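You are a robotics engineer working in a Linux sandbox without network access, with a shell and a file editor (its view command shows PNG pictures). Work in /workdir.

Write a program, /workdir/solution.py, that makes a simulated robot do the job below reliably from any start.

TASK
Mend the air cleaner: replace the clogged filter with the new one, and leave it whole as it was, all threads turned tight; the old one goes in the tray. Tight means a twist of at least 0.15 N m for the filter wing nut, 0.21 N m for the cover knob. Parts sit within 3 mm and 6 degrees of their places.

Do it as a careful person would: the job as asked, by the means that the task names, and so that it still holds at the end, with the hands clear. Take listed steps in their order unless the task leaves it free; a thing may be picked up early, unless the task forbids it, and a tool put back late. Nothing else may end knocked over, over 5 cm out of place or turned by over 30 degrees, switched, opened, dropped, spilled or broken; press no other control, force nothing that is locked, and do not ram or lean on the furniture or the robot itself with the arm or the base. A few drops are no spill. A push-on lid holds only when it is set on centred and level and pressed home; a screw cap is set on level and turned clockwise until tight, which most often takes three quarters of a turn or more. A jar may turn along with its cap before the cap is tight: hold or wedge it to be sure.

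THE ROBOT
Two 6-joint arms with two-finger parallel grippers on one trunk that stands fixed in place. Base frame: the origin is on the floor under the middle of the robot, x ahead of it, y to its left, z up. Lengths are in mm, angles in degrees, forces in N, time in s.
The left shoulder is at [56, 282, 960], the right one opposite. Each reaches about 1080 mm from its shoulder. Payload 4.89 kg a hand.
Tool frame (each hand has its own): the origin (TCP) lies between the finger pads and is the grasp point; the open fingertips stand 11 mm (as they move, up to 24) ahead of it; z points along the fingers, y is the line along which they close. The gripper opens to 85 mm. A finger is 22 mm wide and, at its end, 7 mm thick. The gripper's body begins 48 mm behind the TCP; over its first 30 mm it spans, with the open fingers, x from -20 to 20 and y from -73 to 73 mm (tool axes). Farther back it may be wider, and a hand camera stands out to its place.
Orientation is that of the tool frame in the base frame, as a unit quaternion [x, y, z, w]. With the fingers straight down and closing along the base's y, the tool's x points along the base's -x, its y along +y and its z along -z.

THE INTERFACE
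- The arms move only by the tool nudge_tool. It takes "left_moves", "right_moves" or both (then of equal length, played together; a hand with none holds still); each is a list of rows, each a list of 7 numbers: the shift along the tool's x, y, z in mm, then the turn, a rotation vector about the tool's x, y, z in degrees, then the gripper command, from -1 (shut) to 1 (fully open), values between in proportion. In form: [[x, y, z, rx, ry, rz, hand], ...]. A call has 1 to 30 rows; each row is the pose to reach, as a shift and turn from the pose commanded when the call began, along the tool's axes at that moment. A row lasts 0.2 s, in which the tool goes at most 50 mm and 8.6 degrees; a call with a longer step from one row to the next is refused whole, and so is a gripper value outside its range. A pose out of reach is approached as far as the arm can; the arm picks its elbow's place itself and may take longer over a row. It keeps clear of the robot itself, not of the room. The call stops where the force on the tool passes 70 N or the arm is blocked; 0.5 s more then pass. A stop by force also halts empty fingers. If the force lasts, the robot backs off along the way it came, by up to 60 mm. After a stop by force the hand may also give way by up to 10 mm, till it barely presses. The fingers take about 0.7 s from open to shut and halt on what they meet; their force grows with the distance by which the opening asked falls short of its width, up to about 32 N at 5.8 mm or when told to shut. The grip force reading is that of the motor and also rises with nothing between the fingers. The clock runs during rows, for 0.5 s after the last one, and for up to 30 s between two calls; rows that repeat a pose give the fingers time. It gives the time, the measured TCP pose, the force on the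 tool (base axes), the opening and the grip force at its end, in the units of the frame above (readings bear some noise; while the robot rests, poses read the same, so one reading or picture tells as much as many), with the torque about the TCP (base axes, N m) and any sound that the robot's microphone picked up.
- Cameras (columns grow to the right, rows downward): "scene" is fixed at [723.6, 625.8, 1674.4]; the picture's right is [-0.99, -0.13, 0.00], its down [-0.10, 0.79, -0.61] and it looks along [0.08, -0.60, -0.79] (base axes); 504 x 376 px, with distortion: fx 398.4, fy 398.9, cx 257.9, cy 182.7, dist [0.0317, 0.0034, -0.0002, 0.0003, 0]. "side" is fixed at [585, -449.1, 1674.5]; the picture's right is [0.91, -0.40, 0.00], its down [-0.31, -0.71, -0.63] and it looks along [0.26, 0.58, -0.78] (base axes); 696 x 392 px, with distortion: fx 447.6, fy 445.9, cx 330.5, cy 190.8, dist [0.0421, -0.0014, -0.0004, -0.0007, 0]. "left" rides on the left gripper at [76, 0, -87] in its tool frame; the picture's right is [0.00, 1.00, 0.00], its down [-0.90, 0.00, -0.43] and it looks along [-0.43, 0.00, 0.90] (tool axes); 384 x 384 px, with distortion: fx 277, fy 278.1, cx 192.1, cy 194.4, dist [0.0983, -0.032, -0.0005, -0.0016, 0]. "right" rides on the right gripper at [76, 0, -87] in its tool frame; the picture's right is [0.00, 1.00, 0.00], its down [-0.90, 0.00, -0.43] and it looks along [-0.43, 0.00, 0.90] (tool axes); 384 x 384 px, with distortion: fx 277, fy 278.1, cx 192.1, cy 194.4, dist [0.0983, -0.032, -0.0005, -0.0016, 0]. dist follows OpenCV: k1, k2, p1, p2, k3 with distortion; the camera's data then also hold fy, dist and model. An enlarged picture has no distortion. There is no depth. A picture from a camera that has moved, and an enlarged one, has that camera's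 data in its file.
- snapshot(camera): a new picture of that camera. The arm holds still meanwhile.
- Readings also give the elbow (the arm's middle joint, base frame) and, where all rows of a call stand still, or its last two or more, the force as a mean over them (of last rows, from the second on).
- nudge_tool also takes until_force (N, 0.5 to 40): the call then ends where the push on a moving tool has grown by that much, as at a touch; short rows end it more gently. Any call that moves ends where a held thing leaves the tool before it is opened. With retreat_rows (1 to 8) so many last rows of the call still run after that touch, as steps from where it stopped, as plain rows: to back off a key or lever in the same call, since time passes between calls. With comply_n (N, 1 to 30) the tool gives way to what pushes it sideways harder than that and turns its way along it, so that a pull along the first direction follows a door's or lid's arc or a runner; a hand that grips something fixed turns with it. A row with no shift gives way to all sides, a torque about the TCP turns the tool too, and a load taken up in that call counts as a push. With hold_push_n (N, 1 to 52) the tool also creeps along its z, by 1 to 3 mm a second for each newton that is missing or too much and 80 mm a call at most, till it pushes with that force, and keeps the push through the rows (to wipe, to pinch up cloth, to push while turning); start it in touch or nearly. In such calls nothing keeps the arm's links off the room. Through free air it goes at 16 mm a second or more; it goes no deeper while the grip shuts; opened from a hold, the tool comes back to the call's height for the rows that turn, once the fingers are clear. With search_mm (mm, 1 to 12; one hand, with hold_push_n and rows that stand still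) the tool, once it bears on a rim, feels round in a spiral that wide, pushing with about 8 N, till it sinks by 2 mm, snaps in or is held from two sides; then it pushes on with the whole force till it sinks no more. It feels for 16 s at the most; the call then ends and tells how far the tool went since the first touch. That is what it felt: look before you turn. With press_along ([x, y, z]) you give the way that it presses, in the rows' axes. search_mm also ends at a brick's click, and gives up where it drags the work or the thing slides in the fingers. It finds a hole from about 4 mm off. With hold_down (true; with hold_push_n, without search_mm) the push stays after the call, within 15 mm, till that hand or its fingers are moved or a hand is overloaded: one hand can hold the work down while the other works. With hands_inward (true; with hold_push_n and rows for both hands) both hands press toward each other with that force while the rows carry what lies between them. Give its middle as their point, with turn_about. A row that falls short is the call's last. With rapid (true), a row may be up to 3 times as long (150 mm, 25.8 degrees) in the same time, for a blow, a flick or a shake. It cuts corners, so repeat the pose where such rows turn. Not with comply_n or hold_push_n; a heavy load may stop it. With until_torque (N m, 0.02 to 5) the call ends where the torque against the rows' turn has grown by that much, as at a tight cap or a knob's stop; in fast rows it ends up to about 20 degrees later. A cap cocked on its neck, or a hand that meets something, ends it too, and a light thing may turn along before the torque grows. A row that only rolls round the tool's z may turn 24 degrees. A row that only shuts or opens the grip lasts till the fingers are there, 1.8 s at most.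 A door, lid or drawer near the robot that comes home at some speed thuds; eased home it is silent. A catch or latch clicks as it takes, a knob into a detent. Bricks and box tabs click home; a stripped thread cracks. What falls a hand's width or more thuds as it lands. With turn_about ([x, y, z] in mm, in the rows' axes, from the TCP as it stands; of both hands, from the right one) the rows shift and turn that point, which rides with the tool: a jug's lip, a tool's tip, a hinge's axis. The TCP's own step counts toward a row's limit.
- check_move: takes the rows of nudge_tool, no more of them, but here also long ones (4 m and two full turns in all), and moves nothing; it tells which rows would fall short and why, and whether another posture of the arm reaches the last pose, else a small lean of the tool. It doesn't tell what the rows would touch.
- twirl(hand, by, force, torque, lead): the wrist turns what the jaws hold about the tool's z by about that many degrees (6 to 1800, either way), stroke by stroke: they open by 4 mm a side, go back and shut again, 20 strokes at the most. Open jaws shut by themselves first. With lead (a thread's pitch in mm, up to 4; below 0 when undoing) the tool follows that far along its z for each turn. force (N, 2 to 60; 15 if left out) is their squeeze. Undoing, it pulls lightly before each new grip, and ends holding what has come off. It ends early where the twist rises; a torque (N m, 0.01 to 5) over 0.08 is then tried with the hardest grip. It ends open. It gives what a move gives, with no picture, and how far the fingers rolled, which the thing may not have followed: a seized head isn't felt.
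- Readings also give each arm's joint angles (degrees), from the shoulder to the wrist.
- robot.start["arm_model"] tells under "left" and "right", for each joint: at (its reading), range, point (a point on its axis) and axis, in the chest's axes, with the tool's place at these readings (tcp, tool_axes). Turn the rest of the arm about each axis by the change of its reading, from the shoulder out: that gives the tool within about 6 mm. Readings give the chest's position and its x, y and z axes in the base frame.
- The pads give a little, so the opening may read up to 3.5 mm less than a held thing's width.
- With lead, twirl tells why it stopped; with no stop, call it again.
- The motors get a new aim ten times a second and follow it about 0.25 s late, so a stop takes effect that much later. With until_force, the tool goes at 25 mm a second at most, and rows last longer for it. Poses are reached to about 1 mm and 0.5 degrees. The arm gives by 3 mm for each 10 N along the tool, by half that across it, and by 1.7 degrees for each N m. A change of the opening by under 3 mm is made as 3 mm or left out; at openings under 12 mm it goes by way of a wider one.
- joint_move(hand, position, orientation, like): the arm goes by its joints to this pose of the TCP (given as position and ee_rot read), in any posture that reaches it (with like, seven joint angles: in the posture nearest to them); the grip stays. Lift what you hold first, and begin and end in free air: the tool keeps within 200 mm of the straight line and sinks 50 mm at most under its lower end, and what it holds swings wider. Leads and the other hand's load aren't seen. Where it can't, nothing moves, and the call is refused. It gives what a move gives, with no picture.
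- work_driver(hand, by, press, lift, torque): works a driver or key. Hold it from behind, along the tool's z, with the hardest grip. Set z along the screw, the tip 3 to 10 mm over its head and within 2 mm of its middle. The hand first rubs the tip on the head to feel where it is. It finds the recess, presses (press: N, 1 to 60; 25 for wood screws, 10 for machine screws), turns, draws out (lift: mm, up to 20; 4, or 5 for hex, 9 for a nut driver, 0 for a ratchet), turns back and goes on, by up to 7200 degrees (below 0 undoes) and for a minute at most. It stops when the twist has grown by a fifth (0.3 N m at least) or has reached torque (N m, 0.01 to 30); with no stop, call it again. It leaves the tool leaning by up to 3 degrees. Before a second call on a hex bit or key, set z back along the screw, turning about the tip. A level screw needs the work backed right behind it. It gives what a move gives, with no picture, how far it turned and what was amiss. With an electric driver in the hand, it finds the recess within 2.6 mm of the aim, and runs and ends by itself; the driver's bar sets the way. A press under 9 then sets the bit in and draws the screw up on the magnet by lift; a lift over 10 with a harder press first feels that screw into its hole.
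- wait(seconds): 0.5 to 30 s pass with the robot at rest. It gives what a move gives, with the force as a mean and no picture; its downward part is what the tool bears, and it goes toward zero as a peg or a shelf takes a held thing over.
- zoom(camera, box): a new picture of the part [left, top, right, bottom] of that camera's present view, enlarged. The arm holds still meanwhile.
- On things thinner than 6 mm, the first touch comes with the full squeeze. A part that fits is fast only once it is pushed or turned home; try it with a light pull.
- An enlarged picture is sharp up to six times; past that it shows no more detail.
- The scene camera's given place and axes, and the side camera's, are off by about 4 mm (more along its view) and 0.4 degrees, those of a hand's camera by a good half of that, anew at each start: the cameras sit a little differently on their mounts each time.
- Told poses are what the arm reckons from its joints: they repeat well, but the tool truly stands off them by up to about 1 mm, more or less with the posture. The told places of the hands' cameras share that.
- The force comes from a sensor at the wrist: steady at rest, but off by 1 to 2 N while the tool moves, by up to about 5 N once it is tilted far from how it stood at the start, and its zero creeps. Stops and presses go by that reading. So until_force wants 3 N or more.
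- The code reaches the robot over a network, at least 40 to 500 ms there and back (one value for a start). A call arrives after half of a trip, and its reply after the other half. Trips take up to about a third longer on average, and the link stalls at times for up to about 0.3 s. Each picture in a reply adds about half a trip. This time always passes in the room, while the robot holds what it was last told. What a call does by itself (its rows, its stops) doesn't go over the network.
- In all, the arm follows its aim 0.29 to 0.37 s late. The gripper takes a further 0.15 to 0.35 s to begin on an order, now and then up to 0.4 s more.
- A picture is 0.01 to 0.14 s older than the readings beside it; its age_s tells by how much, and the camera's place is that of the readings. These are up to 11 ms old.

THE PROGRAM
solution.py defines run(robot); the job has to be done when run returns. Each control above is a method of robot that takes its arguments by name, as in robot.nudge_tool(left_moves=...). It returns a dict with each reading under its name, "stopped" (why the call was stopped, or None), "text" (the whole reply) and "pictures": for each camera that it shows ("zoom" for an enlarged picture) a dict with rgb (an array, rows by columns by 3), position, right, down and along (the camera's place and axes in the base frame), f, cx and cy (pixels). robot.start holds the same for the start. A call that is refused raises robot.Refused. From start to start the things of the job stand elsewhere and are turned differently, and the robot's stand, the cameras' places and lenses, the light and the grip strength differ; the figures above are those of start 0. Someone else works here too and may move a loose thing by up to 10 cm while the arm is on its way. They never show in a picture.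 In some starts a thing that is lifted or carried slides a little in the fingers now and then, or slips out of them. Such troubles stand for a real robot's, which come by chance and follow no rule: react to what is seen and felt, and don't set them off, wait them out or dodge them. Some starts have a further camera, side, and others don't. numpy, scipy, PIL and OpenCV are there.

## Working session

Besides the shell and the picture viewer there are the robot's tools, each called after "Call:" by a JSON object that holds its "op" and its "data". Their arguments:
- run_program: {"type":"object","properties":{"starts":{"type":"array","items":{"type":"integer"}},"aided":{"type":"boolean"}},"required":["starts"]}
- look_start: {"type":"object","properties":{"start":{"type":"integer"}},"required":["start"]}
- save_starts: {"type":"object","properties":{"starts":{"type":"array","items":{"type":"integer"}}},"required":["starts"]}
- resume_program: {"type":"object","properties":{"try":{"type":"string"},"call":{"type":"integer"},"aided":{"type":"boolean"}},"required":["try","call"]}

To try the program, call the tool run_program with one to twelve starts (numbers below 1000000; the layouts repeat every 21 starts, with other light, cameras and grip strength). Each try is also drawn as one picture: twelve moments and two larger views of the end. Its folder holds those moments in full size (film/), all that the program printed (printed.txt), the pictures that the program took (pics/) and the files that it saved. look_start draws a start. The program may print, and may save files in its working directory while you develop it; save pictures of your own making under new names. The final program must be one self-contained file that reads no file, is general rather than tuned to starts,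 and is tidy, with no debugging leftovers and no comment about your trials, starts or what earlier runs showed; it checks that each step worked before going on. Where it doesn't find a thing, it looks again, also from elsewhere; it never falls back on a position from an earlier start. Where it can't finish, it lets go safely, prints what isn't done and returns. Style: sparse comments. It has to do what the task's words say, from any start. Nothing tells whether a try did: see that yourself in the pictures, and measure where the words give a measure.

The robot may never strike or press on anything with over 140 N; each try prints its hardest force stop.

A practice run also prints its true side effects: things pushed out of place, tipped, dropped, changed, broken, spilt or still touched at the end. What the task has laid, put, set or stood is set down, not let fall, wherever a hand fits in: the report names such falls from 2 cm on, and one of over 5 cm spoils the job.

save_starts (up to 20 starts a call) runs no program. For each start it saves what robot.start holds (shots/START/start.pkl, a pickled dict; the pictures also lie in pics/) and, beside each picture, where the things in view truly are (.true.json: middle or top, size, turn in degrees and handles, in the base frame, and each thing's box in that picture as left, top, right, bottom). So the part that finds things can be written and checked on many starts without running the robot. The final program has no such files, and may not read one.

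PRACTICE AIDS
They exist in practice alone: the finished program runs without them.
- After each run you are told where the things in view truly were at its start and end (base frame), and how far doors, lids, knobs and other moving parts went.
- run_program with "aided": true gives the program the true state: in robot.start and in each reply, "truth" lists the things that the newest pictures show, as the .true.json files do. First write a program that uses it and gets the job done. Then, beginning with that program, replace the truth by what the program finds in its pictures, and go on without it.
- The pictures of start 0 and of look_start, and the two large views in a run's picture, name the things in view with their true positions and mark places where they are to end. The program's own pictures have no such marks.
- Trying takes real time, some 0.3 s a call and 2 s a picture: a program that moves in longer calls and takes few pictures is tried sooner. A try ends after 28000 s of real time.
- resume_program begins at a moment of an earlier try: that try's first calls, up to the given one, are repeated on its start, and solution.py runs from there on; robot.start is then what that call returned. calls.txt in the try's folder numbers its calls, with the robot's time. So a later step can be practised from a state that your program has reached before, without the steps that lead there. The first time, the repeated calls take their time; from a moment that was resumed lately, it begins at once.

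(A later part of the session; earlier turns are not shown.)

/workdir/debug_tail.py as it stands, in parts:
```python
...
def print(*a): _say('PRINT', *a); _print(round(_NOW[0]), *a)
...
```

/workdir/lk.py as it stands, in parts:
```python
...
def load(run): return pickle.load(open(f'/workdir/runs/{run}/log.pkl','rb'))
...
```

Call:
{"op": "run_program", "data": {"starts": [4116,4117,4118,4119,4120,4121,4122,4123,4124,4125,4126,4127]}}

```text
start 4116: the program ran to its end; ended at 990 s after 490 calls; force stops 0; side effects: none; picture: runs/037_start4116/film.png
truly, at the start (base frame, mm): new filter middle [664.0, 53.0, 765.0], turned -56.0 degrees; air cleaner cover middle [820.0, 150.0, 893.0], turned -90.0 degrees; cover knob middle [820.0, 150.0, 943.0], turned -90.0 degrees; scrap pan top [799.0, -69.0, 744.0], turned 74.0 degrees
truly, at the end (base frame, mm): new filter middle [820.0, 150.0, 883.0], turned -54.0 degrees; air cleaner cover middle [820.0, 150.0, 893.0], turned -97.0 degrees; cover knob middle [820.0, 150.0, 943.0], turned 171.0 degrees; clogged filter middle [799.0, -70.0, 769.0], turned -90.0 degrees; scrap pan top [799.0, -69.0, 744.0], turned 74.0 degrees
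Trying again: the knob slipped out of the fingers.
Trying again: the knob slipped out of the fingers.
Trying again: the new filter isn't where it was.
The air cleaner is whole again, with the new filter; the clogged one is in the tray.

start 4117: the program ran to its end; ended at 889 s after 469 calls; force stops 0; side effects: none; picture: runs/037_start4117/film.png
truly, at the start (base frame, mm): new filter middle [818.0, 73.0, 765.0], turned 129.0 degrees; air cleaner cover middle [820.0, 150.0, 893.0], turned -90.0 degrees; cover knob middle [820.0, 150.0, 943.0], turned -90.0 degrees; scrap pan top [860.0, -160.0, 744.0], turned -90.0 degrees
truly, at the end (base frame, mm): new filter middle [821.0, 150.0, 883.0], turned 84.0 degrees; air cleaner cover middle [821.0, 150.0, 893.0], turned -90.0 degrees; cover knob middle [820.0, 150.0, 943.0], turned 11.0 degrees; clogged filter middle [858.0, -159.0, 769.0], turned -90.0 degrees; scrap pan top [860.0, -160.0, 744.0], turned -90.0 degrees
The air cleaner is whole again, with the new filter; the clogged one is in the tray.

start 4118: the program ran to its end; ended at 997 s after 484 calls; force stops 0; side effects: none; picture: runs/037_start4118/film.png
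truly, at the start (base frame, mm): new filter middle [847.0, -96.0, 765.0], turned 7.0 degrees; air cleaner cover middle [820.0, -150.0, 893.0], turned -90.0 degrees; cover knob middle [820.0, -150.0, 943.0], turned -90.0 degrees; scrap pan top [802.0, -274.0, 744.0], turned 116.0 degrees
truly, at the end (base frame, mm): new filter middle [821.0, -150.0, 883.0], turned 81.0 degrees; air cleaner cover middle [820.0, -150.0, 893.0], turned -84.0 degrees; clogged filter middle [801.0, -275.0, 769.0], turned -90.0 degrees; scrap pan top [802.0, -274.0, 744.0], turned 116.0 degrees
Trying again: the wing nut isn't where it was.
The air cleaner is whole again, with the new filter; the clogged one is in the tray.

start 4119: the program ran to its end; ended at 886 s after 453 calls; force stops 0; side effects: none; picture: runs/037_start4119/film.png
truly, at the start (base frame, mm): new filter middle [764.0, 85.0, 765.0], turned -9.0 degrees; air cleaner cover middle [820.0, 250.0, 893.0], turned -90.0 degrees; cover knob middle [820.0, 250.0, 943.0], turned -90.0 degrees; scrap pan top [860.0, -60.0, 744.0], turned -90.0 degrees
truly, at the end (base frame, mm): new filter middle [821.0, 250.0, 883.0], turned -9.0 degrees; air cleaner cover middle [821.0, 250.0, 893.0], turned -91.0 degrees; cover knob middle [820.0, 250.0, 943.0], turned 13.0 degrees; clogged filter middle [861.0, -63.0, 769.0], turned -90.0 degrees; scrap pan top [860.0, -60.0, 744.0], turned -90.0 degrees
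The air cleaner is whole again, with the new filter; the clogged one is in the tray.

start 4120: the program ran to its end; ended at 896 s after 429 calls; force stops 0; side effects: none; picture: runs/037_start4120/film.png
truly, at the start (base frame, mm): new filter middle [759.0, 114.0, 765.0], turned 168.0 degrees; air cleaner cover middle [820.0, 250.0, 893.0], turned -90.0 degrees; cover knob middle [820.0, 250.0, 943.0], turned -90.0 degrees; scrap pan top [822.0, -27.0, 744.0], turned 41.0 degrees
truly, at the end (base frame, mm): new filter middle [821.0, 250.0, 883.0], turned 167.0 degrees; air cleaner cover middle [820.0, 250.0, 893.0], turned -90.0 degrees; cover knob middle [820.0, 250.0, 943.0], turned 18.0 degrees; clogged filter middle [822.0, -28.0, 769.0], turned -90.0 degrees; scrap pan top [822.0, -27.0, 744.0], turned 41.0 degrees
The air cleaner is whole again, with the new filter; the clogged one is in the tray.

start 4121: the program ran to its end; ended at 865 s after 479 calls; force stops 0; side effects: none; picture: runs/037_start4121/film.png
truly, at the start (base frame, mm): new filter middle [800.0, 95.0, 765.0], turned 165.0 degrees; air cleaner cover middle [820.0, 200.0, 893.0], turned -90.0 degrees; cover knob middle [820.0, 200.0, 943.0], turned -90.0 degrees; scrap pan top [860.0, -110.0, 744.0], turned -90.0 degrees
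truly, at the end (base frame, mm): new filter middle [820.0, 200.0, 883.0], turned 150.0 degrees; air cleaner cover middle [820.0, 200.0, 893.0], turned -83.0 degrees; cover knob middle [820.0, 200.0, 943.0], turned 14.0 degrees; clogged filter middle [859.0, -112.0, 769.0], turned -91.0 degrees; scrap pan top [860.0, -110.0, 744.0], turned -90.0 degrees
Trying again: the cover slipped out of the fingers.
The air cleaner is whole again, with the new filter; the clogged one is in the tray.

start 4122: the program ran to its end; ended at 868 s after 446 calls; force stops 0; side effects: none; picture: runs/037_start4122/film.png
truly, at the start (base frame, mm): new filter middle [753.0, -22.0, 765.0], turned -36.0 degrees; air cleaner cover middle [820.0, 100.0, 893.0], turned -90.0 degrees; cover knob middle [820.0, 100.0, 943.0], turned -90.0 degrees; scrap pan top [860.0, -210.0, 744.0], turned -90.0 degrees
truly, at the end (base frame, mm): new filter middle [820.0, 100.0, 883.0], turned -36.0 degrees; air cleaner cover middle [820.0, 100.0, 893.0], turned -90.0 degrees; cover knob middle [820.0, 100.0, 943.0], turned 12.0 degrees; clogged filter middle [862.0, -211.0, 769.0], turned -90.0 degrees; scrap pan top [860.0, -210.0, 744.0], turned -90.0 degrees
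The air cleaner is whole again, with the new filter; the clogged one is in the tray.

start 4123: the program ran to its end; ended at 846 s after 456 calls; force stops 0; side effects: none; picture: runs/037_start4123/film.png
truly, at the start (base frame, mm): new filter middle [838.0, -19.0, 765.0], turned 30.0 degrees; air cleaner cover middle [820.0, 150.0, 893.0], turned -90.0 degrees; cover knob middle [820.0, 150.0, 943.0], turned -90.0 degrees; scrap pan top [860.0, -160.0, 744.0], turned -90.0 degrees
truly, at the end (base frame, mm): new filter middle [821.0, 150.0, 883.0], turned 30.0 degrees; air cleaner cover middle [820.0, 150.0, 893.0], turned -91.0 degrees; cover knob middle [820.0, 150.0, 943.0], turned 13.0 degrees; clogged filter middle [861.0, -161.0, 769.0], turned -90.0 degrees; scrap pan top [860.0, -160.0, 744.0], turned -90.0 degrees
The air cleaner is whole again, with the new filter; the clogged one is in the tray.

start 4124: the program ran to its end; ended at 845 s after 430 calls; force stops 0; side effects: none; picture: runs/037_start4124/film.png
truly, at the start (base frame, mm): new filter middle [737.0, 94.0, 765.0], turned -59.0 degrees; air cleaner cover middle [820.0, 200.0, 893.0], turned -90.0 degrees; cover knob middle [820.0, 200.0, 943.0], turned -90.0 degrees; scrap pan top [788.0, -35.0, 744.0], turned 161.0 degrees
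truly, at the end (base frame, mm): new filter middle [820.0, 200.0, 883.0], turned -60.0 degrees; air cleaner cover middle [821.0, 200.0, 893.0], turned -90.0 degrees; cover knob middle [820.0, 200.0, 943.0], turned 12.0 degrees; clogged filter middle [788.0, -33.0, 769.0], turned -90.0 degrees; scrap pan top [788.0, -35.0, 744.0], turned 161.0 degrees
The air cleaner is whole again, with the new filter; the clogged one is in the tray.

start 4125: the program ran to its end; ended at 952 s after 469 calls; force stops 0; side effects: none; picture: runs/037_start4125/film.png
truly, at the start (base frame, mm): new filter middle [790.0, 21.0, 765.0], turned 167.0 degrees; air cleaner cover middle [820.0, 100.0, 893.0], turned -90.0 degrees; cover knob middle [820.0, 100.0, 943.0], turned -90.0 degrees; scrap pan top [860.0, -210.0, 744.0], turned -90.0 degrees
truly, at the end (base frame, mm): new filter middle [821.0, 99.0, 883.0], turned 131.0 degrees; air cleaner cover middle [820.0, 99.0, 893.0], turned -171.0 degrees; cover knob middle [820.0, 100.0, 943.0], turned 7.0 degrees; clogged filter middle [861.0, -210.0, 769.0], turned -90.0 degrees; scrap pan top [860.0, -210.0, 744.0], turned -90.0 degrees
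Trying again: the new filter slipped out of the fingers.
Trying again: the cover slipped out of the fingers.
The air cleaner is whole again, with the new filter; the clogged one is in the tray.

start 4126: the program ran to its end; ended at 844 s after 432 calls; force stops 0; side effects: none; picture: runs/037_start4126/film.png
truly, at the start (base frame, mm): new filter middle [667.0, -76.0, 765.0], turned -50.0 degrees; air cleaner cover middle [820.0, 150.0, 893.0], turned -90.0 degrees; cover knob middle [820.0, 150.0, 943.0], turned -90.0 degrees; scrap pan top [864.0, -64.0, 744.0], turned 1.0 degrees
truly, at the end (base frame, mm): new filter middle [820.0, 150.0, 883.0], turned -50.0 degrees; air cleaner cover middle [821.0, 150.0, 893.0], turned -97.0 degrees; cover knob middle [820.0, 150.0, 943.0], turned 12.0 degrees; clogged filter middle [863.0, -66.0, 769.0], turned -91.0 degrees; scrap pan top [864.0, -64.0, 744.0], turned 1.0 degrees
The air cleaner is whole again, with the new filter; the clogged one is in the tray.

start 4127: the program ran to its end; ended at 884 s after 441 calls; force stops 0; side effects: none; picture: runs/037_start4127/film.png
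truly, at the start (base frame, mm): new filter middle [802.0, 2.0, 765.0], turned 4.0 degrees; air cleaner cover middle [820.0, 50.0, 893.0], turned -90.0 degrees; cover knob middle [820.0, 50.0, 943.0], turned -90.0 degrees; scrap pan top [676.0, -172.0, 744.0], turned -176.0 degrees; tray middle [676.0, -172.0, 752.0], turned -176.0 degrees
truly, at the end (base frame, mm): new filter middle [821.0, 49.0, 883.0], turned -43.0 degrees; air cleaner cover middle [821.0, 49.0, 893.0], turned -83.0 degrees; cover knob middle [820.0, 50.0, 943.0], turned 17.0 degrees; clogged filter middle [676.0, -170.0, 769.0], turned -96.0 degrees; scrap pan top [676.0, -172.0, 744.0], turned -176.0 degrees
Trying again: the knob isn't where it was.
The air cleaner is whole again, with the new filter; the clogged one is in the tray.
```

View /workdir/runs/037_start4118/film.png

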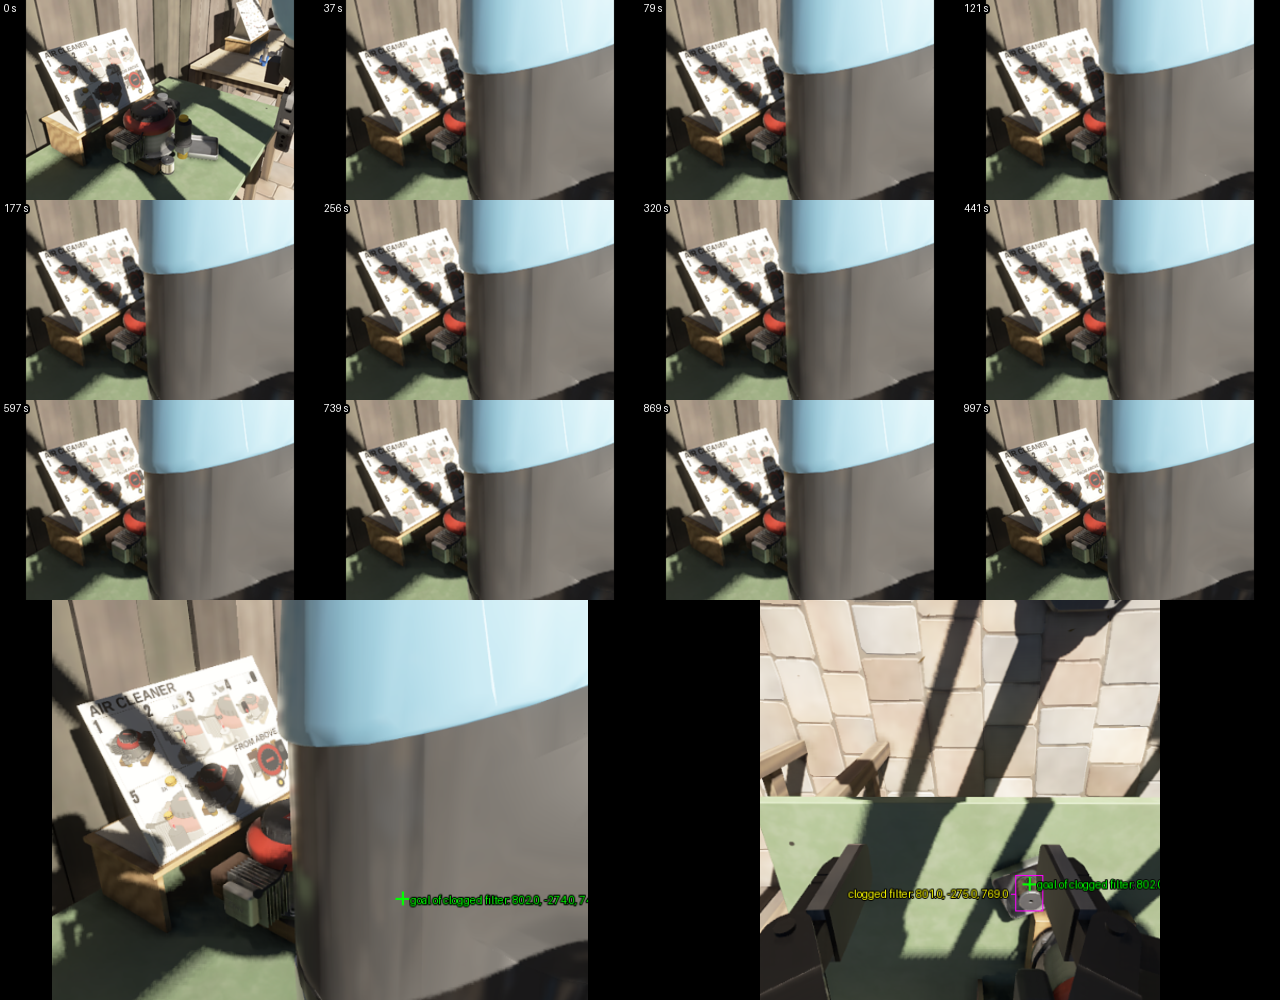

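```bash
cd /workdir; ls runs/037_start4118/pics | tail -8; tail -22 runs/037_start4118/calls.txt | cut -c1-200; cat runs/037_start4118/printed.txt; cmp solution.py final_v2.py && echo same
```

```text
467_zoom.json
467_zoom.png
530_zoom.json
530_zoom.png
533_zoom.json
533_zoom.png
534_zoom.json
534_zoom.png
463 961.6 s nudge_tool
464 962.8 s nudge_tool
465 964.0 s nudge_tool
466 965.8 s nudge_tool
467 967.2 s nudge_tool
468 968.4 s nudge_tool
469 969.7 s nudge_tool
470 970.9 s nudge_tool
471 972.0 s nudge_tool
472 973.3 s nudge_tool
473 974.4 s nudge_tool
474 976.0 s nudge_tool
475 977.3 s nudge_tool
476 980.6 s nudge_tool
477 981.0 s zoom
478 982.8 s nudge_tool
479 988.4 s nudge_tool
480 988.7 s zoom
481 989.5 s zoom
482 991.4 s nudge_tool
483 992.9 s nudge_tool
484 996.9 s nudge_tool
Trying again: the wing nut isn't where it was.
The air cleaner is whole again, with the new filter; the clogged one is in the tray.
same
```

```bash
cd /workdir; python3 - <<'EOF'
import cv2, glob, json, numpy as np
fs = sorted(glob.glob('runs/037_start4118/pics/*_zoom.png'))
pick = [fs[-3], fs[-2], fs[-1]]
ims = []
for f in pick:
    j = json.load(open(f[:-3] + 'json')); im = cv2.resize(cv2.imread(f), (480, 480)); k = 480 / cv2.imread(f).shape[0]
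    if f is pick[0]:
        A = np.array([j['right'], j['down'], j['along']]); a = np.linspace(0, 6.3, 60)
        q = (np.c_[820 + 14.1 * np.cos(a), -150 + 14.1 * np.sin(a), np.full(60, 952.)] - j['position']) @ A.T
        for u, v in (q[:, :2] / q[:, 2:] * j['f'] + [j['cx'], j['cy']]) * k: cv2.circle(im, (int(u), int(v)), 2, (0, 0, 255), -1)
    ims.append(im); print(f)
cv2.imwrite('v/a.png', np.hstack(ims))
EOF
```

```text
runs/037_start4118/pics/530_zoom.png
runs/037_start4118/pics/533_zoom.png
runs/037_start4118/pics/534_zoom.png
```

View /workdir/v/a.png

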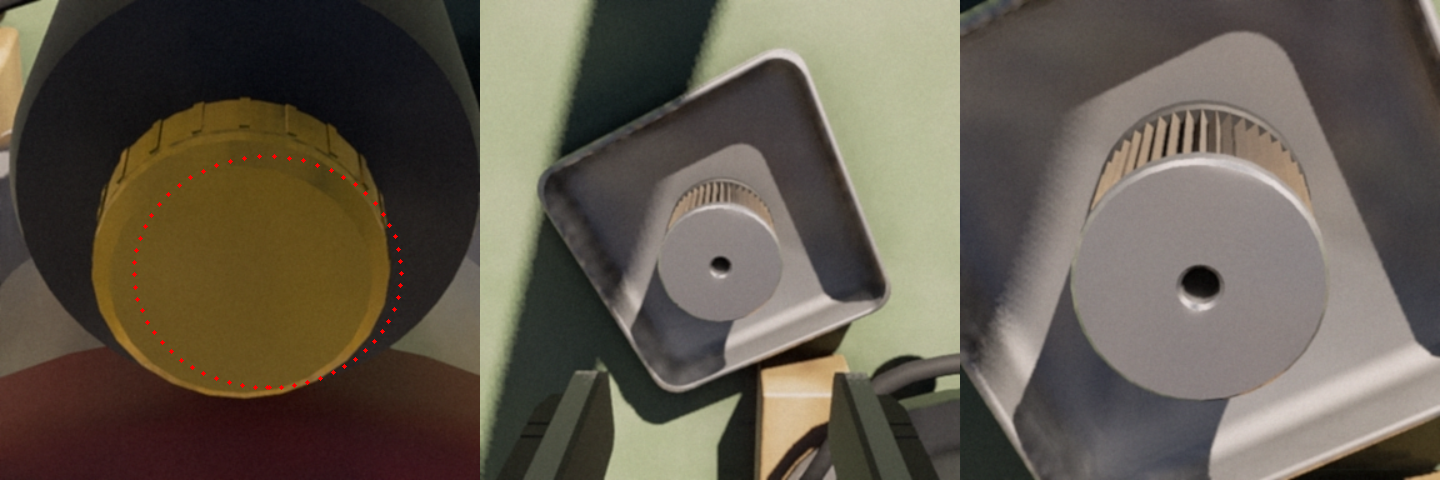

